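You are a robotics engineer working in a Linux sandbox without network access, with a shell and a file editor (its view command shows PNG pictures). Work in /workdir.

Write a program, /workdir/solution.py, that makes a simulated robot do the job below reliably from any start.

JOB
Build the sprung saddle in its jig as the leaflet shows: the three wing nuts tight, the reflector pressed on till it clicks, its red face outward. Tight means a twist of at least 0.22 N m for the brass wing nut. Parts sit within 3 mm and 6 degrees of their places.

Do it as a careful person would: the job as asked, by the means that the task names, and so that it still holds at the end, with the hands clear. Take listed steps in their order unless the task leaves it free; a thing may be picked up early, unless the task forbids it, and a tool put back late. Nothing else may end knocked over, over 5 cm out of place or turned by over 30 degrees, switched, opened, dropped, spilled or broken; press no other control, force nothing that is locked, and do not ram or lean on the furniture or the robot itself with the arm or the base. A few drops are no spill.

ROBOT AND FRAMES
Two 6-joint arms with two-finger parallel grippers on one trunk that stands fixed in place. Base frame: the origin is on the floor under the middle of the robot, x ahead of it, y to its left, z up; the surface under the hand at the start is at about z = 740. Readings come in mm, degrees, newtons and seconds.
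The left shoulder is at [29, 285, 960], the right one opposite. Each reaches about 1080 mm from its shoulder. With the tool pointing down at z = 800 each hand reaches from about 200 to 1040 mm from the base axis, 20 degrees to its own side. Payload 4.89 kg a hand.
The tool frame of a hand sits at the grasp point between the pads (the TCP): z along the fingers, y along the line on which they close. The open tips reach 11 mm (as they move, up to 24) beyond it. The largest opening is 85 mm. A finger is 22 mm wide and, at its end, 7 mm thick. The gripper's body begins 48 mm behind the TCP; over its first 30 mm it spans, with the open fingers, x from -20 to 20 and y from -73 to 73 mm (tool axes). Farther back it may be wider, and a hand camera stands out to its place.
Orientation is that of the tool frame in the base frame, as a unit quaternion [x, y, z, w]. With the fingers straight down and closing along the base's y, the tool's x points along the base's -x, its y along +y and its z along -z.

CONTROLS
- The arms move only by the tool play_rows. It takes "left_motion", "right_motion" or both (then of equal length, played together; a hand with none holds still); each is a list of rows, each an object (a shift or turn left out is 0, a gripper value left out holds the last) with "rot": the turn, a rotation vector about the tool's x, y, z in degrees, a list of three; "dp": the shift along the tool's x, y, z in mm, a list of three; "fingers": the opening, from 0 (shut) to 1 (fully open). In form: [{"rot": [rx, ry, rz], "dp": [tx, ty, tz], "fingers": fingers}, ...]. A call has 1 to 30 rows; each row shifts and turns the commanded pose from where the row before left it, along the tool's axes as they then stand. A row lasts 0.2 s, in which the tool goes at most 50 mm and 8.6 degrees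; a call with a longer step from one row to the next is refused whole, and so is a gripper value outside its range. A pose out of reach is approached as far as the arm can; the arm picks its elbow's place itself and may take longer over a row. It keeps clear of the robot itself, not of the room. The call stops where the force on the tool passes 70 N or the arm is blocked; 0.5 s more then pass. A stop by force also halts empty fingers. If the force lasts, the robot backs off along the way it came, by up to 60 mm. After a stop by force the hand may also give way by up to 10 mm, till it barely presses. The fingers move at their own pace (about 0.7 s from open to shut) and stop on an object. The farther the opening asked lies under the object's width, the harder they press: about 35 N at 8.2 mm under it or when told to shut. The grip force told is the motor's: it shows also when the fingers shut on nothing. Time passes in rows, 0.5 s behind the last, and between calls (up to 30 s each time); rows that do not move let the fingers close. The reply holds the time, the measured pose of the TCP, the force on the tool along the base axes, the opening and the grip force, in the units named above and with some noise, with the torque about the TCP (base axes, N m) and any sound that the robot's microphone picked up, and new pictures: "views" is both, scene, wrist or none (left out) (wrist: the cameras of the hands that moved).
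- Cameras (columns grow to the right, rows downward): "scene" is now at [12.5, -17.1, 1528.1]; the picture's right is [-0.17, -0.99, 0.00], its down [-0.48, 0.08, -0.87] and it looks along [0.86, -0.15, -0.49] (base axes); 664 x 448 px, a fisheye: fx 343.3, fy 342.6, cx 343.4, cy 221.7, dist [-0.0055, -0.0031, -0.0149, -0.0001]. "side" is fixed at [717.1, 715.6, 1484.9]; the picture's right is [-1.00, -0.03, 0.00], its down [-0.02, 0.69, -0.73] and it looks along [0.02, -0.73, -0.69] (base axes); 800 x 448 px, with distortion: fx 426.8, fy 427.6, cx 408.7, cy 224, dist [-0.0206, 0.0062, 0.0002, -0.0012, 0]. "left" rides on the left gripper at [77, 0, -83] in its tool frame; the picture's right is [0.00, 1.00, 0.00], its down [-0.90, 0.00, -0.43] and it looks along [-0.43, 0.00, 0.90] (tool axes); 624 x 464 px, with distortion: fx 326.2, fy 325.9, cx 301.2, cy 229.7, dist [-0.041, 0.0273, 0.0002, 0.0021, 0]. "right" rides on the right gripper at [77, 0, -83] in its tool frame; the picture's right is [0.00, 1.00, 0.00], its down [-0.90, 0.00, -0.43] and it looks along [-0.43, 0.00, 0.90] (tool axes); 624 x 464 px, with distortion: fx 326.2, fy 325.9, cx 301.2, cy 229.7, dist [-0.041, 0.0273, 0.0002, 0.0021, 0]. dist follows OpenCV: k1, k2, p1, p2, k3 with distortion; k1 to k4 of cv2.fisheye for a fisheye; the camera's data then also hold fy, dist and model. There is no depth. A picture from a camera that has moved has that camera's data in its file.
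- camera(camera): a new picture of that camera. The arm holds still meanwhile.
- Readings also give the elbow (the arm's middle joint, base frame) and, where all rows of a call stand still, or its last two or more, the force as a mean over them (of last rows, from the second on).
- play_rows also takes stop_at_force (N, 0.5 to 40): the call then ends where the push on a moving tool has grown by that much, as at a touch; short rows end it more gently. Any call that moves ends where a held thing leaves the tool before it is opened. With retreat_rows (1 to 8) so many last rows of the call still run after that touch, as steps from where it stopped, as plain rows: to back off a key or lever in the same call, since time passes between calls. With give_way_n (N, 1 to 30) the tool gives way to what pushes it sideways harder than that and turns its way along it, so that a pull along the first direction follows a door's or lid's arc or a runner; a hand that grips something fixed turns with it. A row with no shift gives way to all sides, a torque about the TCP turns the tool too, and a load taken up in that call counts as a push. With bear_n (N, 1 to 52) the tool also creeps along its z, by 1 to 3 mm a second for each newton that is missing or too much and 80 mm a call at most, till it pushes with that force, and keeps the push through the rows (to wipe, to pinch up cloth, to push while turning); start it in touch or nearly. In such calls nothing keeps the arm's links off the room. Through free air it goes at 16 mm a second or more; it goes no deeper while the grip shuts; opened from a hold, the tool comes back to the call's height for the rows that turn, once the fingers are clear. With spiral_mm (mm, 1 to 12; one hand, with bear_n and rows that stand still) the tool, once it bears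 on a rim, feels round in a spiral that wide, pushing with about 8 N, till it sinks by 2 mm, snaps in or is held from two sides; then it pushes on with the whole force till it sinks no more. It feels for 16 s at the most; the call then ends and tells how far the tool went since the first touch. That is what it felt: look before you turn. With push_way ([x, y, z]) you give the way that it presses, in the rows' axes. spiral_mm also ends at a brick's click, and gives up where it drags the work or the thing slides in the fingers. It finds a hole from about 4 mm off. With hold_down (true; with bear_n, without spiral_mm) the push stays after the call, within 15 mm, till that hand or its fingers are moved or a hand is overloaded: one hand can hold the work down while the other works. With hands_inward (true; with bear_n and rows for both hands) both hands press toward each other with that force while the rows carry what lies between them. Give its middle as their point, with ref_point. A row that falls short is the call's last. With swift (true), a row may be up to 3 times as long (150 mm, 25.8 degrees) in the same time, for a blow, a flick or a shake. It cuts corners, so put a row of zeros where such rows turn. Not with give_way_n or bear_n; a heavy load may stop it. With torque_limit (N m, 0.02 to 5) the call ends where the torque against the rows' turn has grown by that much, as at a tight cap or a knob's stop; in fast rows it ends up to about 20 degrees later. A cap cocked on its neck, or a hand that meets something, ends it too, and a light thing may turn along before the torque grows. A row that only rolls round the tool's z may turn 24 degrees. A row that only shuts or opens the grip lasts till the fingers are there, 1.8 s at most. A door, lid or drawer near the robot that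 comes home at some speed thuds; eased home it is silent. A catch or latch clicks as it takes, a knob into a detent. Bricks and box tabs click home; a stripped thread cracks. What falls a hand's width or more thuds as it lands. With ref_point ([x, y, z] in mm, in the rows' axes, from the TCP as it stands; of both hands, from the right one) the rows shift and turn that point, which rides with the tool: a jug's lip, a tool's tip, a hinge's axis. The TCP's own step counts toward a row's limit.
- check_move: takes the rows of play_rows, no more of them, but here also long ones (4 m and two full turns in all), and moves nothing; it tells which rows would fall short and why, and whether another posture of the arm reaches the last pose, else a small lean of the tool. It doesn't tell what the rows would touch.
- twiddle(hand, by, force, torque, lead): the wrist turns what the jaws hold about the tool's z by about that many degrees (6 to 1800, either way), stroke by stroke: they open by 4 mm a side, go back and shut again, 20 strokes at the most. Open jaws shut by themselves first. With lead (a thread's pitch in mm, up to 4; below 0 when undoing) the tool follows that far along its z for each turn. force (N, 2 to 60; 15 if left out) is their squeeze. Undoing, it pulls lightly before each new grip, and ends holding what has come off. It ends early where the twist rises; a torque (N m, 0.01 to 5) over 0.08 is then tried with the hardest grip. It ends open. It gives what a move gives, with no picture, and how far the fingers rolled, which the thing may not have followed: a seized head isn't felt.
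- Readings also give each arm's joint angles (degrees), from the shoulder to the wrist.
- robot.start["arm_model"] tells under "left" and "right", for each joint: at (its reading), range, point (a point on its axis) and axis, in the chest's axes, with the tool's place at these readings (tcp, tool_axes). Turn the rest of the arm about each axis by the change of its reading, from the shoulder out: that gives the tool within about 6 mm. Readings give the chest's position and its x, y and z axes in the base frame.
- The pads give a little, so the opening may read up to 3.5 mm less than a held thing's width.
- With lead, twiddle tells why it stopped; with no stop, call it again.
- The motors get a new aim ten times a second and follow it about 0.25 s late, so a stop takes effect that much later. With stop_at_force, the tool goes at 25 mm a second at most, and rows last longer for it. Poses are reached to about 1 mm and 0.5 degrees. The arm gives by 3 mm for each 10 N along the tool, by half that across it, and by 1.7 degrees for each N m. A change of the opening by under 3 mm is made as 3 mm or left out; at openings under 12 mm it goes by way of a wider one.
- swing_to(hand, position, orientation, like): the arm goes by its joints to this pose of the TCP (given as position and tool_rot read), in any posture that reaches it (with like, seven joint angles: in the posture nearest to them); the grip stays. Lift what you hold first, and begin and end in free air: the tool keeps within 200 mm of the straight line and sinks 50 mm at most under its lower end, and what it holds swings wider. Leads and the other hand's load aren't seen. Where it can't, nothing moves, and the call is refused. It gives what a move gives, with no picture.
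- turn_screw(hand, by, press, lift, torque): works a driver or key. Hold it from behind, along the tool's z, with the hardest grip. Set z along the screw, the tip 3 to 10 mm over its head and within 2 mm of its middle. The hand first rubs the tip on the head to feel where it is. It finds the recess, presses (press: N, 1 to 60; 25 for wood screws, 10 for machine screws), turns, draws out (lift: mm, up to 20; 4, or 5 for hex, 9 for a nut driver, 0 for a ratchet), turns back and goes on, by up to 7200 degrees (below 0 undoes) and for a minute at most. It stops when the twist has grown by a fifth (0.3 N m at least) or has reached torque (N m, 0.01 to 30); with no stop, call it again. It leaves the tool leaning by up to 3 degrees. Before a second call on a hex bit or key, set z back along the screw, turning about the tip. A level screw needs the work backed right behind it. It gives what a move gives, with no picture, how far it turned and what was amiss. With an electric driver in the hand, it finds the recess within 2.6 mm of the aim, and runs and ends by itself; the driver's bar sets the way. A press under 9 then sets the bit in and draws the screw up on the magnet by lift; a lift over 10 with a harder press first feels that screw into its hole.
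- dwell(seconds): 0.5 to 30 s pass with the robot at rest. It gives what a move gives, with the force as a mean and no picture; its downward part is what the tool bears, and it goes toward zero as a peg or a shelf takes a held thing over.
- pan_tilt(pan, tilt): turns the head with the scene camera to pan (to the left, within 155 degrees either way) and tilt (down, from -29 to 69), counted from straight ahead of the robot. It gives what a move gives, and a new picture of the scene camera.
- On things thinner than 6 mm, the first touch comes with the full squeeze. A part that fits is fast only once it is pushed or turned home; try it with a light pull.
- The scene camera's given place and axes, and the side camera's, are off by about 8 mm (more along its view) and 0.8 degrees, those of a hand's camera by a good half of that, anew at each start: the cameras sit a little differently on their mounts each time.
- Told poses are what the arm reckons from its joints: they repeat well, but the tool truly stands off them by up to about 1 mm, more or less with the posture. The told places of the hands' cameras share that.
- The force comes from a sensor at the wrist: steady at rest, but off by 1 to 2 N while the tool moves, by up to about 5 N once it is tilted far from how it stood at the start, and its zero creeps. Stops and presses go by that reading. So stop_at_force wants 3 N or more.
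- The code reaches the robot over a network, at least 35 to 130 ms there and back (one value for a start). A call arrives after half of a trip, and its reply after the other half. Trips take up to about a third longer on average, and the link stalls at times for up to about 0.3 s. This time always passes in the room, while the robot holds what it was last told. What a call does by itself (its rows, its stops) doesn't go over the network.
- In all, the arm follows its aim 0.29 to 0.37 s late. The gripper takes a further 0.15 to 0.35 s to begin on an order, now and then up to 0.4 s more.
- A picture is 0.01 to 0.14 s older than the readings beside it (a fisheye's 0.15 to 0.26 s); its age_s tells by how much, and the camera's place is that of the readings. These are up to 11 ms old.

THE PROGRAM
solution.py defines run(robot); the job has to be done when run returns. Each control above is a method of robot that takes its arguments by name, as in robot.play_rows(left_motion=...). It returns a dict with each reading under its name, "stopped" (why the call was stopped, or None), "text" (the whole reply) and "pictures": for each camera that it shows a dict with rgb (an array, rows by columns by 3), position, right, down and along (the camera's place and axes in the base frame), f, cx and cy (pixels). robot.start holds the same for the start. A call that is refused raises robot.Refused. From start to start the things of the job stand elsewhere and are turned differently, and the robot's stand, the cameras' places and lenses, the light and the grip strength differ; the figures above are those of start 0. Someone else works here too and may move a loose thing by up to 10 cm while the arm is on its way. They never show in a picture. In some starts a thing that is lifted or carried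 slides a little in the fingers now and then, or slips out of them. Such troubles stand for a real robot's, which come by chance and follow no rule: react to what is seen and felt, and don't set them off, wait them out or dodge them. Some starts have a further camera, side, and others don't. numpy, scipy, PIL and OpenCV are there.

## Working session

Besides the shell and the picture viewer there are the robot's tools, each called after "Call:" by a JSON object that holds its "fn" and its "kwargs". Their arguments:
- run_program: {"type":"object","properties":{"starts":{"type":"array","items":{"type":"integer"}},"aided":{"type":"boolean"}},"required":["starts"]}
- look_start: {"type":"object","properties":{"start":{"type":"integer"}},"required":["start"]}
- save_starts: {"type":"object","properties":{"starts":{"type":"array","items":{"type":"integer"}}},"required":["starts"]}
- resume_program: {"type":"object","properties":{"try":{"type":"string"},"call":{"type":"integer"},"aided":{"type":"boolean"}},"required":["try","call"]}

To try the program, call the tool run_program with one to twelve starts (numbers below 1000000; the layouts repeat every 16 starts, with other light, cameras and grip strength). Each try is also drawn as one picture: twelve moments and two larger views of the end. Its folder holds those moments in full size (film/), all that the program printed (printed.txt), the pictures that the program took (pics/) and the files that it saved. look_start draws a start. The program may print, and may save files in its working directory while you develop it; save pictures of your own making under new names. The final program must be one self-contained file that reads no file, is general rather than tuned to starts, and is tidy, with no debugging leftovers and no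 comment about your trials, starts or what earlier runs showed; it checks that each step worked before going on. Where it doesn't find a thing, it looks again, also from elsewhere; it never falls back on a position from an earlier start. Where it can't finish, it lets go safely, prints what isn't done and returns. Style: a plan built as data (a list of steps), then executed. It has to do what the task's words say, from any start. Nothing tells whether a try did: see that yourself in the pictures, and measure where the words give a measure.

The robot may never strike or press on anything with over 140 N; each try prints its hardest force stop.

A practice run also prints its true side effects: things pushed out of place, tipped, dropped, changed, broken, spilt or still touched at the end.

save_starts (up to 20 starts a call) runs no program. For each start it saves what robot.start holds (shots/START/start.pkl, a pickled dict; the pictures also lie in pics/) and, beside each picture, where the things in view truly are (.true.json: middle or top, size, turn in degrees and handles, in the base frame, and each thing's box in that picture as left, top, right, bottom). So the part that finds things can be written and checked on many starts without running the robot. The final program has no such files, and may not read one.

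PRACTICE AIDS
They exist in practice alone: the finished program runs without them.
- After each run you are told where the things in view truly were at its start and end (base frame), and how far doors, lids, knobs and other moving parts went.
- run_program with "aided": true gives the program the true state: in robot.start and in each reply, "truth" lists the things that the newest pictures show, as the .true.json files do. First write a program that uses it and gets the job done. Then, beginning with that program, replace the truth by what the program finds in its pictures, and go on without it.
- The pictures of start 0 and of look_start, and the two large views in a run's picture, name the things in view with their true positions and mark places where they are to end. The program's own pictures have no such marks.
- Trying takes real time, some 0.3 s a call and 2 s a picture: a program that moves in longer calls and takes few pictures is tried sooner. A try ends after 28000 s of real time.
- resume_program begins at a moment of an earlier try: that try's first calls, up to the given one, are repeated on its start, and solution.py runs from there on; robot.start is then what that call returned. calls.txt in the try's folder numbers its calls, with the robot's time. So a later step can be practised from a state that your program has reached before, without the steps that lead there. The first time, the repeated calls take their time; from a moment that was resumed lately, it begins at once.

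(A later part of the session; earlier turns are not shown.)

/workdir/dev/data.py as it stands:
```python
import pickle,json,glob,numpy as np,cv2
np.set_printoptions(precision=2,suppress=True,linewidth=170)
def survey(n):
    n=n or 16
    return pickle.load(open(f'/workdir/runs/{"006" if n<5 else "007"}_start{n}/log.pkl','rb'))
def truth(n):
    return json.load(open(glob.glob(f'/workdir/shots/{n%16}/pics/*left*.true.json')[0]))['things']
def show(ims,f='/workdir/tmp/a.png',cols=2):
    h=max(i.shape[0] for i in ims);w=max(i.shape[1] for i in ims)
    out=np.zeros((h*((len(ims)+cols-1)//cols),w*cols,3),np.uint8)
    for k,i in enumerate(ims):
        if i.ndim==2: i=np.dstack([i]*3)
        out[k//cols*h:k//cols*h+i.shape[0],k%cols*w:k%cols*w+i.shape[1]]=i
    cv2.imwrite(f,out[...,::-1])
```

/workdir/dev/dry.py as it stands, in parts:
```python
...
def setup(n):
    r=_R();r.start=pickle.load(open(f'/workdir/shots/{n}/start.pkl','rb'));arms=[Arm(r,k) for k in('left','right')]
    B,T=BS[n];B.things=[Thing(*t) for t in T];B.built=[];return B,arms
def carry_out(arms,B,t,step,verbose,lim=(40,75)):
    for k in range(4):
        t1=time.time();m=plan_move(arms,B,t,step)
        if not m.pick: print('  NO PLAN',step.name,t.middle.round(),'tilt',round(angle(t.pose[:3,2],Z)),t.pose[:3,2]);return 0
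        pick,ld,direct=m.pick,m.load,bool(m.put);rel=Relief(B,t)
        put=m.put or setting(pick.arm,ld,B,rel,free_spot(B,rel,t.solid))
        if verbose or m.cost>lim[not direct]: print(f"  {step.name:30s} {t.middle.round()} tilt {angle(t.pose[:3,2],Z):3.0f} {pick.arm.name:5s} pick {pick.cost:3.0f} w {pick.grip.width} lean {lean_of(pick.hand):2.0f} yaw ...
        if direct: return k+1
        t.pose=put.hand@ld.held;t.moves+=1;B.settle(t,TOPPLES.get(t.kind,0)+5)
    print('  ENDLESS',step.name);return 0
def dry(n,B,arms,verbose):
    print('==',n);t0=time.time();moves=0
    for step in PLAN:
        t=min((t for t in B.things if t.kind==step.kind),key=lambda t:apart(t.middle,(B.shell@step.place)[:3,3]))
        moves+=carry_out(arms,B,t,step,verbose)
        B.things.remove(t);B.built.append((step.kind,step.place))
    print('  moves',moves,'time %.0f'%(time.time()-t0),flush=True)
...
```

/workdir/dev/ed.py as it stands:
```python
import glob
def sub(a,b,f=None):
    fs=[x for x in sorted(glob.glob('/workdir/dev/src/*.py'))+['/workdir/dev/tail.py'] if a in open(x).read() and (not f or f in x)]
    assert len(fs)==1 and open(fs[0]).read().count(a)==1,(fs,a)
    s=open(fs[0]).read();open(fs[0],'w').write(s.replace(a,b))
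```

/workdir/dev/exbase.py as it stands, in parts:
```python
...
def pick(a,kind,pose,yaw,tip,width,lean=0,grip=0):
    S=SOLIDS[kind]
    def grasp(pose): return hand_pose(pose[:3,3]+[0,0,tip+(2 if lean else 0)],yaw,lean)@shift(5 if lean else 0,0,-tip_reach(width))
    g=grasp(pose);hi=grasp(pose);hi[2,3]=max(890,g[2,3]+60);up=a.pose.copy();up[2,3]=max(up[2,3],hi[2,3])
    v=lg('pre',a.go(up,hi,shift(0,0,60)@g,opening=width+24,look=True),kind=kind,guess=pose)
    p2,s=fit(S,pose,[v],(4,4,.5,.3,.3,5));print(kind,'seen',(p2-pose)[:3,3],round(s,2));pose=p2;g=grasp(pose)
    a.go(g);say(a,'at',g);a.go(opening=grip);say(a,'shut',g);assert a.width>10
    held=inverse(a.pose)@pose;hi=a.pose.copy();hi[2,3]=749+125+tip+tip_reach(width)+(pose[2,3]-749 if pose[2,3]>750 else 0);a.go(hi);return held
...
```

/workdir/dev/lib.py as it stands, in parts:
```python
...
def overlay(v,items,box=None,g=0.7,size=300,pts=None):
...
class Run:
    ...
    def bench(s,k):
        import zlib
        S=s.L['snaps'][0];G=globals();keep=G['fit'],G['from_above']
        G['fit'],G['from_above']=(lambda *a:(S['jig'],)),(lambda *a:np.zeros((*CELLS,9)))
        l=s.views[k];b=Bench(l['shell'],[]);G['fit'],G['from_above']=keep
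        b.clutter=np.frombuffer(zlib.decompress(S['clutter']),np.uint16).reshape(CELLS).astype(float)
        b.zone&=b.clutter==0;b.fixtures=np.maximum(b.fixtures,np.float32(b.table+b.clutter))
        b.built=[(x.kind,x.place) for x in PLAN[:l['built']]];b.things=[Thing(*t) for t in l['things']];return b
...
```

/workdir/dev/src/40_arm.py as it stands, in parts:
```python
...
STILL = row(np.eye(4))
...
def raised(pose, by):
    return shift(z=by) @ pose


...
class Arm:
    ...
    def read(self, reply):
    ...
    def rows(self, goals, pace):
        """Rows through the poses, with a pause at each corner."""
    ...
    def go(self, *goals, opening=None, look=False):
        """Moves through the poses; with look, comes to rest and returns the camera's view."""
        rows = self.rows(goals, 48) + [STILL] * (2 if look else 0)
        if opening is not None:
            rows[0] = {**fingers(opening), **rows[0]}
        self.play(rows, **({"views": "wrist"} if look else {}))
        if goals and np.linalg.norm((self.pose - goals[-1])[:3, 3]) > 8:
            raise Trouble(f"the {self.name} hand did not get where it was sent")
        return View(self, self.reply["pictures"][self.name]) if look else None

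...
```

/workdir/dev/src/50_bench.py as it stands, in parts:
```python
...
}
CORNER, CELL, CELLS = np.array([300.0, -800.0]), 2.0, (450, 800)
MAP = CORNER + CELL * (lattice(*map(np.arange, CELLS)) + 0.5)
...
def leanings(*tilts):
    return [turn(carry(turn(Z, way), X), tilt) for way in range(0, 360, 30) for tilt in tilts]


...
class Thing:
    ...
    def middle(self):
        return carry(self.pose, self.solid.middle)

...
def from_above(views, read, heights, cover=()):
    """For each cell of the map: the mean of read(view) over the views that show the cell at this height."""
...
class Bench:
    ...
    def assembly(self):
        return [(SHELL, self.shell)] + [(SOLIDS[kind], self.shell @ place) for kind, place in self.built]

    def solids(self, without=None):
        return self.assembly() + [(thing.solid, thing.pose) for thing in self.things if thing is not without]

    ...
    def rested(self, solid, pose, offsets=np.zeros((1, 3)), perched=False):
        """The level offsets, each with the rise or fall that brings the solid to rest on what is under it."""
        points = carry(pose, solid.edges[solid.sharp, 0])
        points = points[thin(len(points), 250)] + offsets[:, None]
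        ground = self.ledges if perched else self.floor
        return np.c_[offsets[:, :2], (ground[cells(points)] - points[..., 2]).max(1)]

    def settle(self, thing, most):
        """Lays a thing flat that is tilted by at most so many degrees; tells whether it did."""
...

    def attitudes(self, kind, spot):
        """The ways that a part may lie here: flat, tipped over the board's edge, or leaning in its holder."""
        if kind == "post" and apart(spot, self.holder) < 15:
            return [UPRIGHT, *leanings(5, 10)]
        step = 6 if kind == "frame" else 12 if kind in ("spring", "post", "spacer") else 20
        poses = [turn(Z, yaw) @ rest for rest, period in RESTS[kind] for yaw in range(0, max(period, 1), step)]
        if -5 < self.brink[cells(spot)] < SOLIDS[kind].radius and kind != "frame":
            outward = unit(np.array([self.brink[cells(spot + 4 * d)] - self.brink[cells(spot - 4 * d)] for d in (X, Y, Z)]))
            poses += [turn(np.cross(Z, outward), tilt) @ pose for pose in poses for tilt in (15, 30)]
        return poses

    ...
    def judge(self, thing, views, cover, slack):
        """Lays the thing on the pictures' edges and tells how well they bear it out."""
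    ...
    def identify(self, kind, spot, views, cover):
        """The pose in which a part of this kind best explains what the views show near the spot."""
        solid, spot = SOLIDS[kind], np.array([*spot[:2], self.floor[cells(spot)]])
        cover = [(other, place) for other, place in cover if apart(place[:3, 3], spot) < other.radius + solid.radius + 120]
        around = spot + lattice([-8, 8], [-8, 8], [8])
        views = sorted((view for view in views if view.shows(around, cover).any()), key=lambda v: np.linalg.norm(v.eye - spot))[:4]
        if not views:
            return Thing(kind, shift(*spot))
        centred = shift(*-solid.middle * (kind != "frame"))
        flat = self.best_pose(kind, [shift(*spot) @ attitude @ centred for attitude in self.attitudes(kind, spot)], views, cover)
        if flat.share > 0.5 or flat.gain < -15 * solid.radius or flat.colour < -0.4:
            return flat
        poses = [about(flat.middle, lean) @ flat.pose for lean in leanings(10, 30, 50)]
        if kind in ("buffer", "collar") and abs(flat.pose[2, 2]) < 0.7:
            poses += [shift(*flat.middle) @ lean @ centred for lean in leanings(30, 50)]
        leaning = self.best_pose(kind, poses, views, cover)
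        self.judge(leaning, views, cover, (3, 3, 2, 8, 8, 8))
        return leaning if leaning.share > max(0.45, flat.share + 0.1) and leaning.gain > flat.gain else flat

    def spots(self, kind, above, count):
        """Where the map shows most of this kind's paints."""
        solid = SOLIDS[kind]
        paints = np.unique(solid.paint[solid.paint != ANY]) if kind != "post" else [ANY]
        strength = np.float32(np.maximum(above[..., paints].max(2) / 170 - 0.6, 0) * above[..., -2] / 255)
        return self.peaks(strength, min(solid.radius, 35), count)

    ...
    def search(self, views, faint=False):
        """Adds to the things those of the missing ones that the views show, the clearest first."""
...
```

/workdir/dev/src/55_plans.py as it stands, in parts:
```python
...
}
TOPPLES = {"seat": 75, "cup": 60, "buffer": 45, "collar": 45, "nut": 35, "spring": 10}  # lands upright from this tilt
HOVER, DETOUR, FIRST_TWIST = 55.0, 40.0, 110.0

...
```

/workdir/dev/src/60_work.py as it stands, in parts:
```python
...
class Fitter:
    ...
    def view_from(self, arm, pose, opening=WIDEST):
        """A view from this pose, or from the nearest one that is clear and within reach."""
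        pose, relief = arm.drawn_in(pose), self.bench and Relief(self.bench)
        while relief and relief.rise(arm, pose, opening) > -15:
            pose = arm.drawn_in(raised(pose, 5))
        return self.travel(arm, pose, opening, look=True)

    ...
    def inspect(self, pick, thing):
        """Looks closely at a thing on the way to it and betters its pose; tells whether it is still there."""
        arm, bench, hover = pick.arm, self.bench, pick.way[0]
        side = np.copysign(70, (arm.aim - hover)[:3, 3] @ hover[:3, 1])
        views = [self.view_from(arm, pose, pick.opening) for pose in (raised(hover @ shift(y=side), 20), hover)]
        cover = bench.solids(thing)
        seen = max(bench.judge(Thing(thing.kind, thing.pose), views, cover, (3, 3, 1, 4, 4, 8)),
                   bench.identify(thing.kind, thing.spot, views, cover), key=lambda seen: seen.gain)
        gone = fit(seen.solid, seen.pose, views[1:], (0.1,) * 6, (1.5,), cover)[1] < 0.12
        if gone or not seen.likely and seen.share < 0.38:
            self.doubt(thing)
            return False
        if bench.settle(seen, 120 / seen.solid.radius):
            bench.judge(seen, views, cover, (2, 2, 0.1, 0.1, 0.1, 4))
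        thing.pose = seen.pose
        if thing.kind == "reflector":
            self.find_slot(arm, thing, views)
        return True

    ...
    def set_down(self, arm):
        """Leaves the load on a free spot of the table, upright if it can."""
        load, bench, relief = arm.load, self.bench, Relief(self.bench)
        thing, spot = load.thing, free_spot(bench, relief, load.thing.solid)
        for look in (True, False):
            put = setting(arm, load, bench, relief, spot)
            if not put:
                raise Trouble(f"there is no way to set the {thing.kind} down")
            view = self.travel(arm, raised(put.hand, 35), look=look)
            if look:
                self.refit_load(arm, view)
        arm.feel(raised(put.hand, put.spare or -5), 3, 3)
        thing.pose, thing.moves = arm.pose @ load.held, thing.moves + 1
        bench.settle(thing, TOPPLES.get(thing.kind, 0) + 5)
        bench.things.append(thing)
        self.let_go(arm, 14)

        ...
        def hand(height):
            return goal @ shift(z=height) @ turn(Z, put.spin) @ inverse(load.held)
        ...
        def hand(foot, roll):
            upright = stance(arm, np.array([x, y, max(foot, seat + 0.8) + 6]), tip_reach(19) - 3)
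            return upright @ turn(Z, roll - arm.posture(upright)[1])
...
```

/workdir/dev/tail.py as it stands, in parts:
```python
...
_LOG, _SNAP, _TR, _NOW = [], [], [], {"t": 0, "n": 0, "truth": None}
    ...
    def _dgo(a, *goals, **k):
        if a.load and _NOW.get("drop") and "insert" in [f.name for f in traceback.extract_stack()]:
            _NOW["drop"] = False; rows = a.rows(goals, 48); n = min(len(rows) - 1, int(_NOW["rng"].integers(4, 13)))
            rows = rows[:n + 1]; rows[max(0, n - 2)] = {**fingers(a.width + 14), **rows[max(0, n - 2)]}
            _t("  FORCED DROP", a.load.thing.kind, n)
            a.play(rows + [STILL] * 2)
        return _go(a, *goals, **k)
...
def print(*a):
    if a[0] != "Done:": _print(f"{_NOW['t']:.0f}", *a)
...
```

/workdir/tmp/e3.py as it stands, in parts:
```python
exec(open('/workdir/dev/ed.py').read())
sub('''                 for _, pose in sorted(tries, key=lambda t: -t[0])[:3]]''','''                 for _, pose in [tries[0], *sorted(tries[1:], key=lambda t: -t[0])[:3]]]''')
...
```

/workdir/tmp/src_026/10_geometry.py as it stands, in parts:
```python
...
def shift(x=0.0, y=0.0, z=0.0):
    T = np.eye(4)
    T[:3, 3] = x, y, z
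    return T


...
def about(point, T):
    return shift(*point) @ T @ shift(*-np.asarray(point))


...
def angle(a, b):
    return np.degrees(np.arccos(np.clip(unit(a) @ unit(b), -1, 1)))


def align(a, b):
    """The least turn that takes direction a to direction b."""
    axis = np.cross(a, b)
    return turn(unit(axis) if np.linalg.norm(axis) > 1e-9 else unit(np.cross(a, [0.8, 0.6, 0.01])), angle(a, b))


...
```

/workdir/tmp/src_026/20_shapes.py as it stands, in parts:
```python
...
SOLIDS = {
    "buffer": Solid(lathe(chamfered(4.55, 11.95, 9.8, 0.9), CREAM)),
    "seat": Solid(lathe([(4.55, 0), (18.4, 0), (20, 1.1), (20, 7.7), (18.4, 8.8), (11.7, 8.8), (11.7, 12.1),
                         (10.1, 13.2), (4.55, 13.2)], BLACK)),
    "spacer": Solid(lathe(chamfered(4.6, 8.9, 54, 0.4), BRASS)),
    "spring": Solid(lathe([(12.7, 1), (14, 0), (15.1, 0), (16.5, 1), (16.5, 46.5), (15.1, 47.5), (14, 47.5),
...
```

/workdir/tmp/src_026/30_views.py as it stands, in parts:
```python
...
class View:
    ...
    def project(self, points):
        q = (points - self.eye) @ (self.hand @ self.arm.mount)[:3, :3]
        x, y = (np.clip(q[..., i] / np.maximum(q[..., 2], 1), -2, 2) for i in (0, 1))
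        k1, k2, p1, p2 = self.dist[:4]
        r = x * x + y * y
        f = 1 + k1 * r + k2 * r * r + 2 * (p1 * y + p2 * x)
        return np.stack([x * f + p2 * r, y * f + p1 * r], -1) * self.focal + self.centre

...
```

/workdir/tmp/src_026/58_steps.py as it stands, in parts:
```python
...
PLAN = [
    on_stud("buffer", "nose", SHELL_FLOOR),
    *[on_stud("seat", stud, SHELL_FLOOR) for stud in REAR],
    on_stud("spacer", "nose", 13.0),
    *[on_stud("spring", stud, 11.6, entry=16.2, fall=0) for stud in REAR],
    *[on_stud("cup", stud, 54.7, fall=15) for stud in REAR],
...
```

```bash
cd /workdir; awk '($1>=205 && $1<=305)' runs/028_start57/trace.txt | grep -v 'fit ' | cut -c1-190; echo; awk '($1>=280 && $1<=480)' runs/028_start58/trace.txt | grep -v 'fit [ris]e' | cut -c1-190 | head -90
```

```text
 208.5 c70    sight [ 0.3 -0.3 -0.3]
 208.5 c70  == spring on the rear right stud cpu 73 real 380 mem 459
 208.5 c70    choose right spring [ 885.5 -166.2  772.2] tilt 3 cost 8 direct True lean 11 yaw 15 open 51
 219.6 c73    inspect True spring [ 885.5 -166.4  771.8] tilt 0 [-0.5 -0.4 -1.2]
 219.6 c73    grip right spring [ 885.5 -166.4  771.8] tilt 0 cost 3 direct False lean 10 yaw 15 open 51 
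 225.2 c75      feel short 0.0 F [0.1 0.2 0.4] w 52.1 lean 10 at [ 882.8 -167.1  795.9]
 227.4 c76     gripped 33.2 40.6 [0.4 0.  0.5] [-0.03 -0.03  0.02]
 228.9 c77     STOP stopped in row 5 (right hand): the held thing left the tool; the commanded pose is now the measured one
 228.9 c77    TROUBLE the spring left the right hand
 236.3 c81    sight None
 236.3 c81    MISSING {'spring': 1}
 242.2 c84    search 3 {} left {} ['spring [ 884.9 -166.3  770.7] tilt 1 0.47 797']
 242.2 c84    choose right spring [ 884.9 -166.3  770.7] tilt 1 cost 7 direct True lean 10 yaw 15 open 51
 250.4 c86    inspect True spring [ 884.4 -167.   771.8] tilt 0 [-0.6 -1.  -1.2]
 250.4 c86    grip right spring [ 884.4 -167.   771.8] tilt 0 cost 3 direct False lean 10 yaw 15 open 51 
 255.7 c88      feel short 0.0 F [0.  0.  0.3] w 51.2 lean 10 at [ 881.5 -167.9  796.6]
 257.3 c89     gripped 32.8 40.6 [ 0.  -0.2  0.4] [-0.41 -0.23  0.52]
 259.9 c90     held 32.8 41.2 [-0.7  0.1 -1.8]
 266.2 c92      feel short 5.03 F [ 0.   0.1 -0.7] w 32.8 lean 10 at [872.  -59.1 810.2]
 271.0 c95    sight [-0.04 -0.15 -2.03]
 271.0 c95  == spring on the rear left stud cpu 83 real 448 mem 459
 271.0 c95    choose right spring [ 804.2 -449.4  755.4] tilt 89 cost 54 direct True lean 60 yaw 94 open 51
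 279.2 c97    inspect True spring [ 804.  -445.7  755.6] tilt 90 [-0.   0.3 -1.4]
 279.2 c97    grip right spring [ 804.  -445.7  755.6] tilt 90 cost 17 direct False lean 40 yaw 85 open 51 
 286.6 c99      feel short 0.0 F [1.5 1.7 0. ] w 51.2 lean 40 at [ 806.4 -426.6  767.5]
 288.2 c100    gripped 32.8 40.8 [1.3 1.5 0.1] [0.63 0.08 0.15]
 288.2 c100   set_down
 290.5 c101    STOP stopped in row 8 (right hand): the held thing left the tool; the commanded pose is now the measured one
 290.5 c101   TROUBLE the spring left the right hand
 293.3 c103    HEARD thud
 295.5 c104    HEARD thud
 298.2 c105   sight None
 298.2 c105   MISSING {'spring': 1}
 304.5 c108   search 3 {} left {'spring': 1} ['reflector [794.9 299.6 763.5] tilt 1 0.65 1476']

 282.5 c87       fit sight v56 [ 0.49  0.09 -0.21  0.15  0.47  0.16] 0.77
 282.5 c87    sight [ 0.43  0.11 -0.7 ]
 282.5 c87  == spacer on the nose stud cpu 104 real 437 mem 523
 282.5 c87    choose left spacer [779.6 423.9 776.1] tilt 0 cost 8 direct True lean 0 yaw -15 open 36
 287.4 c89       fit inspect v58 [ 0.06 -0.29  0.14 -0.41 -0.17  0.79] 0.78
 287.4 c89       fit inspect v58 [ 0.03 -0.06  0.02  0.01  0.    0.  ] 0.77
 287.4 c89       fit inspect v58 [ 0.17 -0.01  0.03  0.   -0.01 -1.58] 0.74
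 287.4 c89    inspect True spacer [780.  423.7 775.2] tilt 0 [ 0.   0.7 -0.8]
 287.4 c89    grip left spacer [780.  423.7 775.2] tilt 0 cost 1 direct False lean 0 yaw 0 open 36 
 292.3 c91      feel short 0.0 F [-0.1  0.5  0.7] w 36.0 lean 0 at [780.4 424.3 807.1]
 293.8 c92     gripped 17.1 32.9 [0.2 0.1 0.4] [0.38 0.51 0.1 ]
 297.0 c93     held 17.1 32.7 [ 1.1  1.1 -1.3]
 302.7 c95      feel short 0.0 F [-0.2  0.6 -0.6] w 17.1 lean 0 at [830.  190.7 825.3]
 307.2 c98       fit sight v60 [ 0.12 -0.06 -0.24  0.09 -0.3  -0.1 ] 0.75
 307.2 c98    sight [ 0.26 -0.02 -0.74]
 307.2 c98  == spring on the rear right stud cpu 106 real 465 mem 523
 307.2 c98    choose right spring [950.4 -74.1 771.9] tilt 1 cost 13 direct True lean 19 yaw 15 open 51
 317.7 c101      fit inspect v62 [-0.25 -0.18  0.17  0.15 -0.94  3.05] 0.43
 317.7 c101      fit inspect v62 [ 0.   -0.    0.   -0.01 -0.01 -0.  ] 0.34
 317.7 c101      fit inspect v62 [-0.06 -0.02  0.   -0.02 -0.03  0.48] 0.42
 317.7 c101   inspect True spring [950.1 -74.4 772. ] tilt 0 [ 0.1  0.6 -1. ]
 317.7 c101   grip right spring [950.1 -74.4 772. ] tilt 0 cost 6 direct False lean 20 yaw 15 open 51 
 322.4 c103     feel short 0.0 F [-0.3  1.2 -0.6] w 51.3 lean 20 at [945.4 -76.  796.1]
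 324.6 c104    gripped 33.6 32.5 [-0.6  1.  -0.6] [ 0.29 -0.27  0.53]
 327.1 c105    held 33.6 32.1 [ 0.3  0.7 -0.7]
 333.5 c107     feel short 5.04 F [-0.4  0.6 -1.7] w 33.6 lean 20 at [872.   41.6 809.5]
 337.4 c110      fit sight v64 [ 0.27 -0.39  0.51 -0.3  -0.17 -0.46] 0.36
 337.4 c110   sight [ 0.34 -0.51 -0.49]
 337.4 c110 == spring on the rear left stud cpu 108 real 495 mem 523
 337.4 c110   choose right spring [ 843.6 -349.1  755.3] tilt 89 cost 33 direct True lean 59 yaw 81 open 51
 344.3 c112      fit inspect v66 [ 1.95  0.42 -0.06  0.6  -0.07  0.96] 0.19
 344.3 c112      fit inspect v66 [-0.01  0.01 -0.    0.    0.   -0.  ] 0.21
 344.3 c112      fit inspect v66 [-0.07 -0.11 -0.    0.   -0.    0.29] 0.26
 344.3 c112   inspect True spring [ 846.4 -345.3  755.7] tilt 90 [ 1.4  2.7 -0.3]
 344.3 c112   grip right spring [ 846.4 -345.3  755.7] tilt 90 cost 25 direct False lean 60 yaw 84 open 51 
 350.4 c114     feel short 0.0 F [0.1 2.7 0.3] w 51.3 lean 60 at [ 848.3 -327.2  770.3]
 352.4 c115    gripped 32.8 33.1 [0.3 2.3 0. ] [-0.1  -0.32  0.06]
 356.9 c116    held 32.8 32.4 [0.6 1.3 2. ]
 363.1 c118     feel short 8.8 F [-1.1  0.9 -1. ] w 32.8 lean 30 at [772.5  35.2 807.6]
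 364.4 c119     feel short 6.43 F [-1.   0.7  0. ] w 32.8 lean 30 at [773.1  35.  805.2]
 365.6 c120     feel short 6.21 F [-0.4  0.4 -0.1] w 32.8 lean 30 at [772.8  34.9 805. ]
 369.7 c121     feel short 0.0 F [-1.3  1.1 -1.2] w 32.8 lean 30 at [772.7  35.2 889.6]
 371.5 c122    held 32.8 32.8 [1.2 1.8 2.4]
 377.7 c124     feel short 6.17 F [-0.8  0.6  0. ] w 32.8 lean 30 at [772.9  35.  805. ]
 378.9 c125     feel short 6.07 F [-0.2  0.9  0.4] w 32.8 lean 30 at [772.6  34.9 804.9]
 383.0 c126     feel short 0.0 F [-0.5  0.6 -1.8] w 32.8 lean 30 at [773.   35.  889.6]
 384.7 c127    held 32.8 33.3 [0.7 1.5 2.2]
 390.9 c129     feel short 8.53 F [-0.2  1.8 -1.7] w 32.8 lean 30 at [771.6  34.4 807.4]
 392.4 c130     feel short 6.12 F [-0.3  1.4  0. ] w 32.8 lean 30 at [771.4  34.4 805. ]
 393.5 c131     feel short 6.12 F [2.1 1.4 0. ] w 32.8 lean 30 at [771.4  34.4 805. ]
 397.6 c132     feel short 0.0 F [-0.4  1.  -1.7] w 32.8 lean 30 at [771.4  34.1 889.7]
 399.4 c133    held 32.8 32.3 [1.  1.7 2.3]
 405.7 c135     feel short 6.19 F [-0.2  0.7 -0.2] w 32.8 lean 30 at [773.9  35.  805. ]
 407.1 c136     feel short 6.04 F [0.  1.1 0.4] w 32.8 lean 30 at [773.5  34.9 804.9]
 410.9 c139      fit sight v71 [ 0.3  -0.61 -1.02  0.58  0.04  1.1 ] 0.48
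 410.9 c139   sight [ 0.28 -0.37 -2.01]
 410.9 c139 == cup on the rear right stud cpu 113 real 603 mem 523
 410.9 c139   choose left cup [820.3 -89.5 754.7] tilt 0 cost 11 direct True lean 10 yaw -45 open 56
 422.2 c142      fit inspect v73 [-0.05  0.29  0.54  0.41  0.26  0.63] 0.59
 422.2 c142      fit inspect v73 [-0.    0.02 -0.01  0.    0.    0.  ] 0.5
 422.2 c142      fit inspect v73 [ 0.27 -0.54  0.03  0.    0.   -0.18] 0.54
 422.2 c142   inspect True cup [820.5 -89.8 754.4] tilt 0 [ 0.5  0.2 -0.6]
 422.2 c142   grip left cup [820.5 -89.8 754.4] tilt 0 cost 8 direct False lean 10 yaw -45 open 56 
 426.5 c144     feel short 0.0 F [-0.5  0.3  0.9] w 56.3 lean 10 at [819.  -88.3 774.1]
 428.5 c145    gripped 36.8 32.4 [-0.4  0.7  1.1] [ 0.33 -0.26  0.21]
 431.4 c146    held 36.8 32.5 [ 1.1  0.5 -0.4]
 435.1 c148     feel short 0.0 F [-0.1  0.4  0.4] w 36.8 lean 9 at [873.1  42.5 831.6]
 438.9 c151      fit sight v75 [0.   0.04 0.04 0.08 0.19 0.07] 0.66
 438.9 c151   sight [-0.02  0.05  0.54]
 438.9 c151 == cup on the rear left stud cpu 115 real 634 mem 523
 438.9 c151   choose right cup [ 985.2 -168.9  752.5] tilt 37 cost 73 direct False lean 23 yaw 1 open 56
 448.5 c154      fit inspect v77 [ 0.39 -0.11  0.2   0.15 -0.68 -1.15] 0.61
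 448.5 c154      fit inspect v77 [-0.01  0.   -0.01 -0.   -0.    0.  ] 0.58
 448.5 c154   inspect True cup [ 985.6 -169.   752.7] tilt 36 [ 0.6  1.  -0.3]
 448.5 c154   grip right cup [ 985.6 -169.   752.7] tilt 36 cost 17 direct False lean 17 yaw 11 open 56 
 453.9 c156     feel short 0.0 F [-0.5  1.2 -0.3] w 56.3 lean 17 at [ 986.7 -171.7  770.3]
 455.8 c157    gripped 36.8 32.4 [-0.8  1.3 -0.3] [-0.64 -0.03 -0.08]
 455.8 c157   set_down
 459.4 c158    held 36.8 32.7 [ 1.1  0.9 -0.6]
 463.9 c160     feel short 4.85 F [-0.4  1.3  0.1] w 36.8 lean 0 at [585.4  54.  772.6]
 466.1 c162   choose left cup [581.1  51.5 758.2] tilt 90 cost 34 direct True lean 50 yaw 25 open 56
 476.0 c165      fit inspect v80 [ 0.46  1.43 -0.03 -0.18  0.2   3.78] 0.09
 476.0 c165      fit inspect v80 [-0.   -0.   -0.01 -0.    0.   -0.  ] 0.56
 476.0 c165   inspect True cup [571.7  44.9 741.8] tilt 174 [-1.3 -0.1 -4.2]
 476.0 c165   grip left cup [571.7  44.9 741.8] tilt 174 cost 34 direct False lean 56 yaw 33 open 56 
```

```bash
cd /workdir; awk '($1>=680 && $1<=900)' runs/028_start54/trace.txt | grep -v 'fit \|twist' | cut -c1-190; echo; grep -B7 TROUBLE runs/028_start55/trace.txt | grep -v 'fit ' | cut -c1-190
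```

```text
 691.8 c277   sight [ 0.03  0.28 -0.56]
 691.8 c277 == nut on the rear right stud cpu 87 real 1509 mem 455
 691.8 c277   choose right nut [1002.  -332.2  747.9] tilt 129 cost 162 direct False lean 11 yaw -3 open 56
 698.1 c279   inspect True nut [1001.8 -331.8  748.8] tilt 129 [ 217.8 -273.8  -91.2]
 698.1 c279   grip right nut [1001.8 -331.8  748.8] tilt 129 cost 11 direct False lean 11 yaw -3 open 56 
 703.5 c281     feel short 0.0 F [-1.1  1.5 -0.2] w 56.0 lean 11 at [1003.1 -332.3  764.4]
 705.5 c282    gripped 38.0 25.3 [-1.2  1.3 -0.3] [ 0.26 -0.43 -0.24]
 705.5 c282   set_down
 707.2 c283    STOP stopped in row 5 (right hand): the held thing left the tool; the commanded pose is now the measured one
 707.2 c283   TROUBLE the nut left the right hand
 714.4 c287   sight None
 714.4 c287   MISSING {'nut': 1}
 720.4 c290   search 3 {} left {} ['nut [1013.2 -328.7  748.7] tilt 92 0.59 1065']
 720.4 c290   choose right nut [1013.2 -328.7  748.7] tilt 92 cost 156 direct False lean 18 yaw 4 open 55
 728.1 c292   inspect True nut [1013.7 -328.5  748.9] tilt 92 [ 229.7 -270.5  -91.1]
 728.1 c292   grip right nut [1013.7 -328.5  748.9] tilt 92 cost 21 direct False lean 18 yaw 4 open 55 
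 733.0 c294     feel short 0.0 F [-0.3  1.8 -0.1] w 55.2 lean 18 at [1018.  -328.3  764.1]
 735.9 c296    gripped 36.8 25.7 [-1.7  1.1  2.6] [ 0.21 -0.03  1.02]
 735.9 c296   set_down
 736.9 c297    STOP stopped in row 3 (right hand): the held thing left the tool; the commanded pose is now the measured one
 736.9 c297   TROUBLE the nut left the right hand
 744.7 c301   sight None
 744.7 c301   MISSING {'nut': 1}
 751.1 c304   search 3 {} left {} ['nut [ 999.6 -311.3  748.6] tilt 90 0.56 1081']
 751.1 c304   choose right nut [ 999.6 -311.3  748.6] tilt 90 cost 154 direct False lean 15 yaw 13 open 52
 758.9 c306   inspect True nut [1000.  -310.9  748.4] tilt 91 [ 216.  -252.9  -91.6]
 758.9 c306   grip right nut [1000.  -310.9  748.4] tilt 91 cost 22 direct False lean 15 yaw 12 open 52 TIGHT
 766.7 c308     feel short 0.0 F [-0.6  1.1 -0.5] w 52.4 lean 15 at [1002.  -307.8  768. ]
 767.6 c309     feel short 0.0 F [-1.2  1.2 -0.3] w 52.4 lean 15 at [1002.1 -307.9  765.2]
 769.2 c310    gripped 16.4 26.3 [0.5 1.3 2. ] [0.73 0.44 0.77]
 770.2 c311     feel short 0.0 F [-0.9  0.7 -0.7] w 16.4 lean 15 at [1002.4 -307.8  767. ]
 773.3 c312     feel short 0.0 F [-0.3  1.3 -0.8] w 16.4 lean 15 at [ 988.4 -311.1  822.1]
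 773.3 c312   set_down
 777.1 c313    held 16.4 26.4 [-194.2   59.9  -54.2]
 781.7 c315     feel short 10.08 F [-1.3  1.6 -0.5] w 16.4 lean 30 at [578.4   0.1 770.1]
 784.1 c317   choose right nut [585.8   0.8 757.8] tilt 90 cost 130 direct False lean 22 yaw 73 open 55
 789.8 c319   inspect True nut [576.1   7.3 748.7] tilt 88 [-207.9   65.3  -91.3]
 789.8 c319   grip right nut [576.1   7.3 748.7] tilt 88 cost 17 direct False lean 8 yaw 91 open 55 
 796.4 c321     feel short 0.0 F [ 0.3  0.5 -0.2] w 55.2 lean 8 at [576.6  15.  764.1]
 797.9 c322    STOP stopped in row 1 (right hand): the held thing left the tool; the commanded pose is now the measured one
 800.5 c324   TROUBLE the fingers did not close on the nut
 808.9 c328   sight None
 808.9 c328   MISSING {'nut': 1}
 815.8 c331   search 3 {} left {} ['nut [577.2 -15.8 750.4] tilt 1 0.66 1410']
 815.8 c331   choose right nut [577.2 -15.8 750.4] tilt 1 cost 15 direct True lean 5 yaw -54 open 37
 821.1 c333   inspect True nut [577.5 -15.7 750.4] tilt 0 [-206.5   42.3  -89.6]
 821.1 c333   grip right nut [577.5 -15.7 750.4] tilt 0 cost 7 direct False lean 5 yaw -54 open 37 
 825.9 c335     feel short 0.0 F [-0.1  0.6 -0.9] w 37.2 lean 5 at [576.6 -15.1 765.7]
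 827.2 c336    gripped 18.8 25.7 [-0.5  0.7 -1. ] [-0.57  0.49 -0.2 ]
 828.8 c337    HEARD thud
 828.8 c337    STOP stopped in row 5 (right hand): the held thing left the tool; the commanded pose is now the measured one
 828.8 c337   TROUBLE the nut left the right hand
 836.2 c341   sight None
 836.2 c341   MISSING {'nut': 1}
 843.0 c344   search 3 {} left {} ['nut [547.7 -51.3 748.7] tilt 91 0.51 842']
 843.0 c344   choose right nut [547.7 -51.3 748.7] tilt 91 cost 80 direct False lean 11 yaw 36 open 55
 849.1 c346   inspect True nut [548.4 -51.2 748.1] tilt 90 [-235.6    6.8  -91.9]
 849.1 c346   grip right nut [548.4 -51.2 748.1] tilt 90 cost 17 direct False lean 10 yaw 36 open 55 
 853.9 c348     feel short 0.0 F [ 0.7  0.1 -0.6] w 54.8 lean 10 at [551.6 -49.  764.9]
 856.8 c350    gripped 36.8 25.6 [ 0.5  0.2 -0.5] [0.07 0.33 1.02]
 856.8 c350   set_down
 859.8 c351    held 36.8 25.6 [-198.4   59.7  -49.7]
 864.3 c353   TROUBLE the nut left the right hand
 872.5 c357   sight None
 872.5 c357   MISSING {'nut': 1}
 879.5 c360   search 3 {} left {} ['nut [558.9 -25.5 750.4] tilt 1 0.70 1521']
 879.5 c360   choose right nut [558.9 -25.5 750.4] tilt 1 cost 14 direct True lean 5 yaw 71 open 37
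 885.2 c362   inspect True nut [558.8 -25.1 750.4] tilt 0 [-225.2   32.9  -89.6]
 885.2 c362   grip right nut [558.8 -25.1 750.4] tilt 0 cost 5 direct False lean 5 yaw 71 open 37 
 889.9 c364     feel short 0.0 F [-0.1  0.5 -0.6] w 36.8 lean 5 at [558.1 -26.1 766. ]
 891.2 c365    gripped 18.8 26.3 [-0.2  0.2 -0.8] [-0.37  0.4  -0.1 ]
 894.6 c366    held 18.8 25.5 [95.4 17.7 37.1]
 897.2 c368     feel short 10.72 F [0.5 0.6 0.2] w 18.8 lean 5 at [873.5 -61.1 862.5]

 274.0 c96    inspect True cup [ 878.  -195.8  754.7] tilt 0 [-0.   0.2 -0.3]
 274.0 c96    grip right cup [ 878.  -195.8  754.7] tilt 0 cost 7 direct False lean 10 yaw -0 open 56 
 278.6 c98      feel short 0.0 F [0.  0.  0.6] w 56.4 lean 10 at [ 875.4 -195.3  774.1]
 280.2 c99     gripped 38.0 34.7 [0.2 0.5 0.6] [-0.03  0.28  0.3 ]
 282.2 c100    HEARD thud
 282.2 c100    STOP stopped in row 7 (right hand): the held thing left the tool; the commanded pose is now the measured one
 282.2 c100   TROUBLE the cup left the right hand
--
 610.6 c238   inspect True nut [ 806.9 -315.   759.5] tilt 0 [-152.1  -45.    -0.5]
 610.6 c238   grip right nut [ 806.9 -315.   759.5] tilt 0 cost 2 direct False lean 0 yaw -11 open 37 
 615.7 c240     feel short 0.0 F [0.5 0.5 0.1] w 37.2 lean 0 at [ 806.9 -315.   775.4]
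 617.2 c241    gripped 18.7 34.6 [0.6 0.4 0.6] [-0.02 -0.14  0.54]
 618.8 c242    STOP stopped in row 5 (right hand): the held thing left the tool; the commanded pose is now the measured one
 618.8 c242   TROUBLE the nut left the right hand
--
1005.8 c393     slot -0.46 [-0.96 -0.29 -0.01]
1005.8 c393   inspect True reflector [795.2 247.  756.5] tilt 90 
1005.8 c393   grip left reflector [795.2 247.  756.5] tilt 90 cost 16 direct False lean 30 yaw -163 open 61 
1010.7 c395     feel short 0.0 F [-0.4  2.1  1.5] w 61.1 lean 30 at [802.4 248.5 774.1]
1012.7 c396    gripped 43.9 34.4 [-0.6  2.2  1.8] [ 0.47 -0.55  0.16]
1012.7 c396   set_down
1016.5 c397    STOP stopped in row 15 (left hand): the held thing left the tool; the commanded pose is now the measured one
1016.5 c397   TROUBLE the reflector left the left hand
```

```bash
cd /workdir; awk '($1>=476 && $1<=640)' runs/028_start58/trace.txt | grep -v 'fit [ris]e' | cut -c1-190 | head -60; cat > tmp/v2.py <<'E'
exec(open('/workdir/dev/lib.py').read())
R=Run('028_start58');ims=[]
for k in range(77,89):
    v=R[k];l=v.l;T=l['truth'];T=T.get('things',T) if isinstance(T,dict) else T
    c=[x for x in T if 'cup' in x['name'] and x['centre'][2]<800 or 'cup' in x['name'] and x['centre'][0]<700];print(k,l['tag'],l['t'],[(x['centre'],x['tilt']) for x in c])
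    p=np.array(c[0]['centre'] if c else (579,50,759),float);items=[(SOLIDS['cup'],v.hand@l['load'][1])] if l['load'] else [(SOLIDS[a],b) for a,b in l['things'] if a=='cup']
    ims.append(overlay(v,items or [(SOLIDS['cup'],shift(*p))],box=(*v.project(p[None])[0],326*45/np.linalg.norm(v.eye-p)),size=250,g=0.9))
cv2.imwrite('tmp/a.png',np.vstack([np.hstack(ims[i:i+4]) for i in (0,4,8)])[...,::-1])
E
python tmp/v2.py
```

```text
 476.0 c165      fit inspect v80 [ 0.46  1.43 -0.03 -0.18  0.2   3.78] 0.09
 476.0 c165      fit inspect v80 [-0.   -0.   -0.01 -0.    0.   -0.  ] 0.56
 476.0 c165   inspect True cup [571.7  44.9 741.8] tilt 174 [-1.3 -0.1 -4.2]
 476.0 c165   grip left cup [571.7  44.9 741.8] tilt 174 cost 34 direct False lean 56 yaw 33 open 56 
 483.2 c167     feel short 0.67 F [1.2 0.2 2.8] w 56.0 lean 56 at [582.   51.3 760.6]
 484.8 c168    gripped 37.1 32.8 [0.1 3.2 8.2] [0.75 0.89 2.12]
 484.8 c168   set_down
 489.1 c169    held 37.1 33.4 [ 3.  -0.7 -1. ]
 493.9 c171     feel short 4.61 F [-0.5  0.1  1.4] w 37.1 lean 40 at [564.7  61.3 768.9]
 496.2 c173   choose left cup [582.3  51.2 758.2] tilt 90 cost 33 direct True lean 50 yaw -30 open 56
 502.7 c175      fit inspect v83 [ 0.21 -2.01 -0.07  1.78  2.78 -0.02] 0.24
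 502.7 c175      fit inspect v83 [ 0.   -0.01 -0.    0.    0.   -0.  ] 0.24
 502.7 c175   inspect False cup [582.3  51.2 758.2] tilt 90 [ 3.3  1.2 -0.8]
 502.7 c175   MISSING {'cup': 1}
 509.5 c178   search 3 {} left {'cup': 1} ['reflector [701.9 244.9 757.1] tilt 90 0.61 1626']
 520.8 c182   search 7 {} left {} ['cup [917.5 505.2 749.8] tilt 26 0.31 125']
 520.8 c182   choose left cup [917.5 505.2 749.8] tilt 26 cost 18 direct True lean 16 yaw 87 open 56
 528.8 c184      fit inspect v92 [-0.97 -0.46 -0.06  0.05 -0.26  0.5 ] 0.04
 528.8 c184      fit inspect v92 [ 0. -0. -0.  0.  0. -0.] 0.14
 528.8 c184   inspect False cup [917.5 505.2 749.8] tilt 26 [ 42.5 464.2 -60.2]
 528.8 c184   MISSING {'cup': 1}
 537.6 c187   search 3 {} left {'cup': 1} ['reflector [701.9 244.9 757.1] tilt 90 0.61 1626']
 550.5 c191   search 7 {} left {'cup': 1} ['reflector [701.9 244.9 757.1] tilt 90 0.61 1626']
 566.6 c196   search 12 {} left {'cup': 1} ['reflector [701.9 244.9 757.1] tilt 90 0.61 1626']
 584.1 c202   search 17 {} left {'cup': 1} ['reflector [701.9 244.9 757.1] tilt 90 0.61 1626']
 601.1 c207   search 22 {} left {'cup': 1} ['reflector [701.9 244.9 757.1] tilt 90 0.61 1626']
 620.7 c213   search 27 {} left {'cup': 1} ['reflector [701.9 244.9 757.1] tilt 90 0.61 1626']
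 620.7 c213   search 27 {'faint': True} left {'cup': 1} ['reflector [701.9 244.9 757.1] tilt 90 0.61 1626']
 620.7 c213   search 27 {'faint': True} left {'cup': 1} ['buffer [716.3 390.4 753.6] tilt 4 0.57 622']
 620.7 c213   TROUBLE no cup is in sight
77 inspect 448.5 [([985.0, -170.0, 753.0], 37)]
78 set_down 459.4 [([580.0, 51.0, 791.0], 51)]
79 inspect 474.4 [([573.0, 45.0, 746.0], 0)]
80 inspect 476.0 [([573.0, 45.0, 746.0], 0)]
81 set_down 489.1 [([577.0, 52.0, 794.0], 95)]
82 inspect 501.1 [([579.0, 50.0, 759.0], 90)]
83 inspect 502.7 [([579.0, 50.0, 759.0], 90)]
84 look_round 505.6 [([579.0, 50.0, 759.0], 90)]
85 look_round 507.7 [([579.0, 50.0, 759.0], 90)]
86 look_round 509.5 [([579.0, 50.0, 759.0], 90)]
87 look_round 513.9 [([579.0, 50.0, 759.0], 90)]
88 look_round 516.2 [([579.0, 50.0, 759.0], 90)]
```

View /workdir/tmp/a.png

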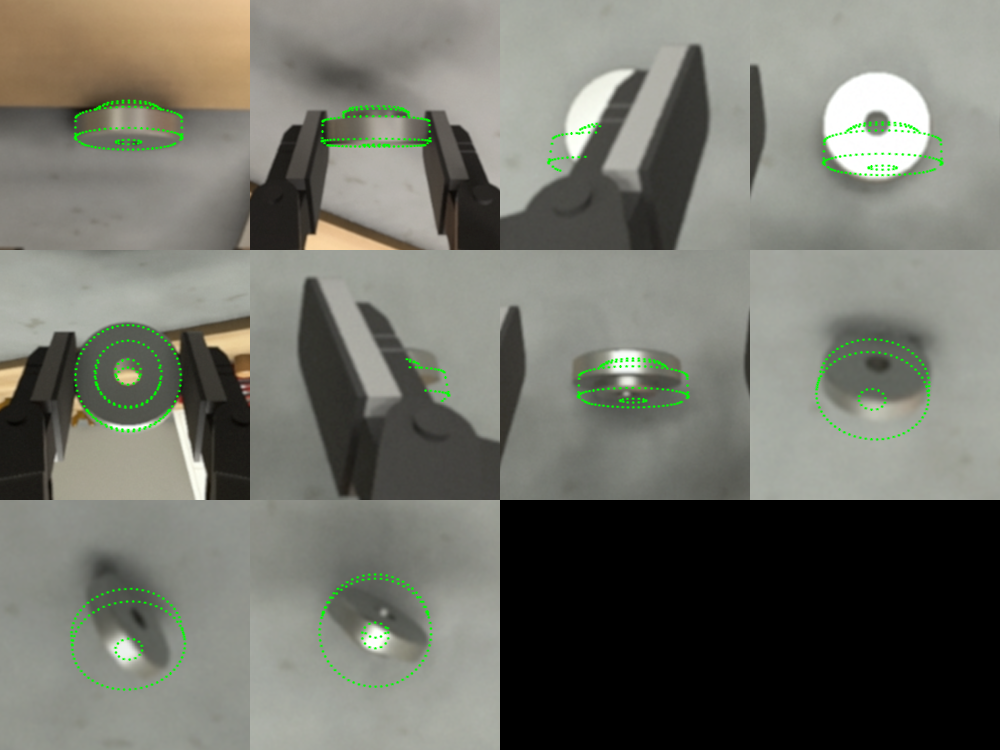

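```bash
cd /workdir; cat > tmp/e4.py <<'E'
exec(open('/workdir/dev/ed.py').read())
sub('''        bench.settle(thing, TOPPLES.get(thing.kind, 0) + 5)
''','''        bench.drop(thing)
''')
sub('''    def attitudes(self, kind, spot):''','''    def drop(self, thing):
        """Brings a thing that is let go of just over the ground to how it will likely lie."""
        if angle(thing.pose[:3, 2], Z) < TOPPLES.get(thing.kind, 0) + 5:
            thing.pose = about(thing.middle, align(thing.pose[:3, 2], Z)) @ thing.pose
        self.settle(thing, 30)
        thing.pose = shift(*self.rested(thing.solid, thing.pose)[0]) @ thing.pose

    def attitudes(self, kind, spot):''')
sub('''TOPPLES = {"seat": 75, "cup": 60, "buffer": 45, "collar": 45, "nut": 35, "spring": 10}  # lands upright from this tilt
''','')
sub('''CORNER, CELL, CELLS =''','''TOPPLES = {"seat": 75, "cup": 60, "buffer": 45, "collar": 45, "nut": 35, "spring": 10}  # lands upright from this tilt
CORNER, CELL, CELLS =''')
sub('''        views = [self.view_from(arm, pose, pick.opening) for pose in (raised(hover @ shift(y=side), 20), hover)]
''','''        aside = pick.hand @ shift(0, side, -20 - np.linalg.norm((hover - pick.hand)[:3, 3]))
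        views = [self.view_from(arm, pose, pick.opening) for pose in (aside, hover)]
''')
sub('''        poses = [about(flat.middle, lean) @ flat.pose for lean in leanings(10, 30, 50)]
''','''        poses = [about(flat.middle, lean) @ flat.pose for lean in leanings(10, 30, 50, *[90] * (kind in ("seat", "cup")))]
''')
sub('''        rows = self.rows(goals, 48) + [STILL] * (2 if look else 0)''','''        rows = self.rows(goals, 24 if self.load else 48) + [STILL] * (2 if look else 0)''')
sub('''rows = a.rows(goals, 48); n = min(len(rows) - 1, int(_NOW["rng"].integers(4, 13)))''','''rows = a.rows(goals, 24); n = min(len(rows) - 1, int(_NOW["rng"].integers(4, 20)))''')
E
python tmp/e4.py; sed -i 's/B.settle(t,TOPPLES.get(t.kind,0)+5)/B.drop(t)/' dev/dry.py; cat > tmp/v6.py <<'E'
exec(open('/workdir/dev/dry.py').read().split("if __name__")[0])
np.set_printoptions(precision=1,suppress=True,linewidth=200)
def d(t): return f"{t.kind} {t.middle.round()} tilt {angle(t.pose[:3,2],Z):.0f} {t.pose[:3,2]} s {t.share:.2f} g {t.gain:.0f} c {t.colour:.2f} e {t.exposure:.1f}"
R=Run('028_start58');B=R.bench(84);f=B.best_pose
def g(*a):
    t=f(*a);print('      ',d(t));return t
B.best_pose=g
for ks in ([82,83],[84,85,86]):
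    V=[R[j] for j in ks];t=B.identify('cup',np.array((579,50,759.)),V,B.solids());print(ks,d(t))
above=from_above(V,B.paints,B.floor+8,B.assembly());print(B.spots('cup',above,9))
for ks in ([79,80],[80]):
    V=[R[j] for j in ks];t=B.identify('cup',np.array((579,50,759.)),V,B.solids());print(ks,d(t))
    print(d(B.judge(Thing('cup',shift(573,45,739.5)),V,B.solids(),(3,3,1,4,4,8))))
E
python tmp/v6.py
```

```text
       cup [579.  52. 745.] tilt 2 [-0.  0.  1.] s 0.14 g -254 c 0.07 e 1.0
       cup [580.  50. 758.] tilt 91 [-0.9  0.5 -0. ] s 0.50 g 954 c 0.08 e 1.0
[82, 83] cup [580.  50. 759.] tilt 91 [-0.9  0.5 -0. ] s 0.50 g 957 c 0.07 e 1.0
       cup [581.  50. 745.] tilt 3 [ 0. -0.  1.] s 0.20 g -453 c -0.24 e 3.0
[84, 85, 86] cup [581.  50. 745.] tilt 3 [ 0. -0.  1.] s 0.20 g -453 c -0.24 e 3.0
[[ 759.  289.]
 [ 591.   57.]
 [ 561.   49.]
 [ 669.  -61.]
 [ 669. -115.]
 [ 669.  213.]
 [ 671.  131.]
 [ 671.  165.]
 [ 669. -181.]]
       cup [572.  45. 745.] tilt 175 [-0.1 -0.  -1. ] s 0.43 g 1147 c 0.50 e 1.0
       cup [572.  45. 745.] tilt 177 [ 0.1  0.  -1. ] s 0.39 g 988 c 0.49 e 1.0
[79, 80] cup [572.  45. 742.] tilt 174 [-0.1 -0.1 -1. ] s 0.56 g 1668 c 0.50 e 1.0
cup [573.  45. 744.] tilt 3 [-0.1  0.   1. ] s 0.55 g 726 c 0.44 e 1.2
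       cup [572.  45. 745.] tilt 175 [-0.1 -0.  -1. ] s 0.43 g 1147 c 0.50 e 1.0
       cup [572.  45. 745.] tilt 177 [ 0.1  0.  -1. ] s 0.39 g 988 c 0.49 e 1.0
[80] cup [572.  45. 742.] tilt 174 [-0.1 -0.1 -1. ] s 0.56 g 1668 c 0.50 e 1.0
cup [572.  45. 745.] tilt 5 [0.1 0.  1. ] s 0.52 g 1022 c 0.46 e 1.0
```

```bash
cd /workdir; sed -i 's/flat.gain < -15 \* solid.radius/flat.gain < -20 * solid.radius/' dev/src/50_bench.py; cat >> tmp/v6.py <<'E'
B.best_pose=f;B.search([R[j] for j in (84,85,86)]);print(d(B.things[-1]))
t=B.things[-1];arms=setup(10)[1];carry_out(arms,B,t,PLAN[7],True)
E
python tmp/v6.py | tail -22 | grep -v '^ \[\|^\[\['
```

```text
       cup [580.  50. 759.] tilt 89 [-0.9  0.5  0. ] s 0.58 g 773 c -0.23 e 3.0
[84, 85, 86] cup [580.  50. 759.] tilt 89 [-0.9  0.5  0. ] s 0.57 g 762 c -0.23 e 3.0
       cup [572.  45. 745.] tilt 175 [-0.1 -0.  -1. ] s 0.43 g 1147 c 0.50 e 1.0
       cup [572.  45. 745.] tilt 177 [ 0.1  0.  -1. ] s 0.39 g 988 c 0.49 e 1.0
[79, 80] cup [572.  45. 742.] tilt 174 [-0.1 -0.1 -1. ] s 0.56 g 1668 c 0.50 e 1.0
cup [573.  45. 744.] tilt 3 [-0.1  0.   1. ] s 0.55 g 726 c 0.44 e 1.2
       cup [572.  45. 745.] tilt 175 [-0.1 -0.  -1. ] s 0.43 g 1147 c 0.50 e 1.0
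       cup [572.  45. 745.] tilt 177 [ 0.1  0.  -1. ] s 0.39 g 988 c 0.49 e 1.0
[80] cup [572.  45. 742.] tilt 174 [-0.1 -0.1 -1. ] s 0.56 g 1668 c 0.50 e 1.0
cup [572.  45. 745.] tilt 5 [0.1 0.  1. ] s 0.52 g 1022 c 0.46 e 1.0
reflector [702. 245. 757.] tilt 90 [0.1 1.  0. ] s 0.00 g 0 c 0.00 e 0.0
  cup on the rear left stud      [702. 245. 757.] tilt  90 left  pick  20 w 43.0 lean 50 yaw   84 gap 18 | SET  12 lean 40 yaw  -30 spare 0 tilt 0 0.7s
  cup on the rear left stud      [581.  51. 754.] tilt   0 left  pick   4 w 16.0 lean  0 yaw   60 gap 18 | put   0 lean  0 yaw  -15 spare 0 tilt 0 0.1s
```

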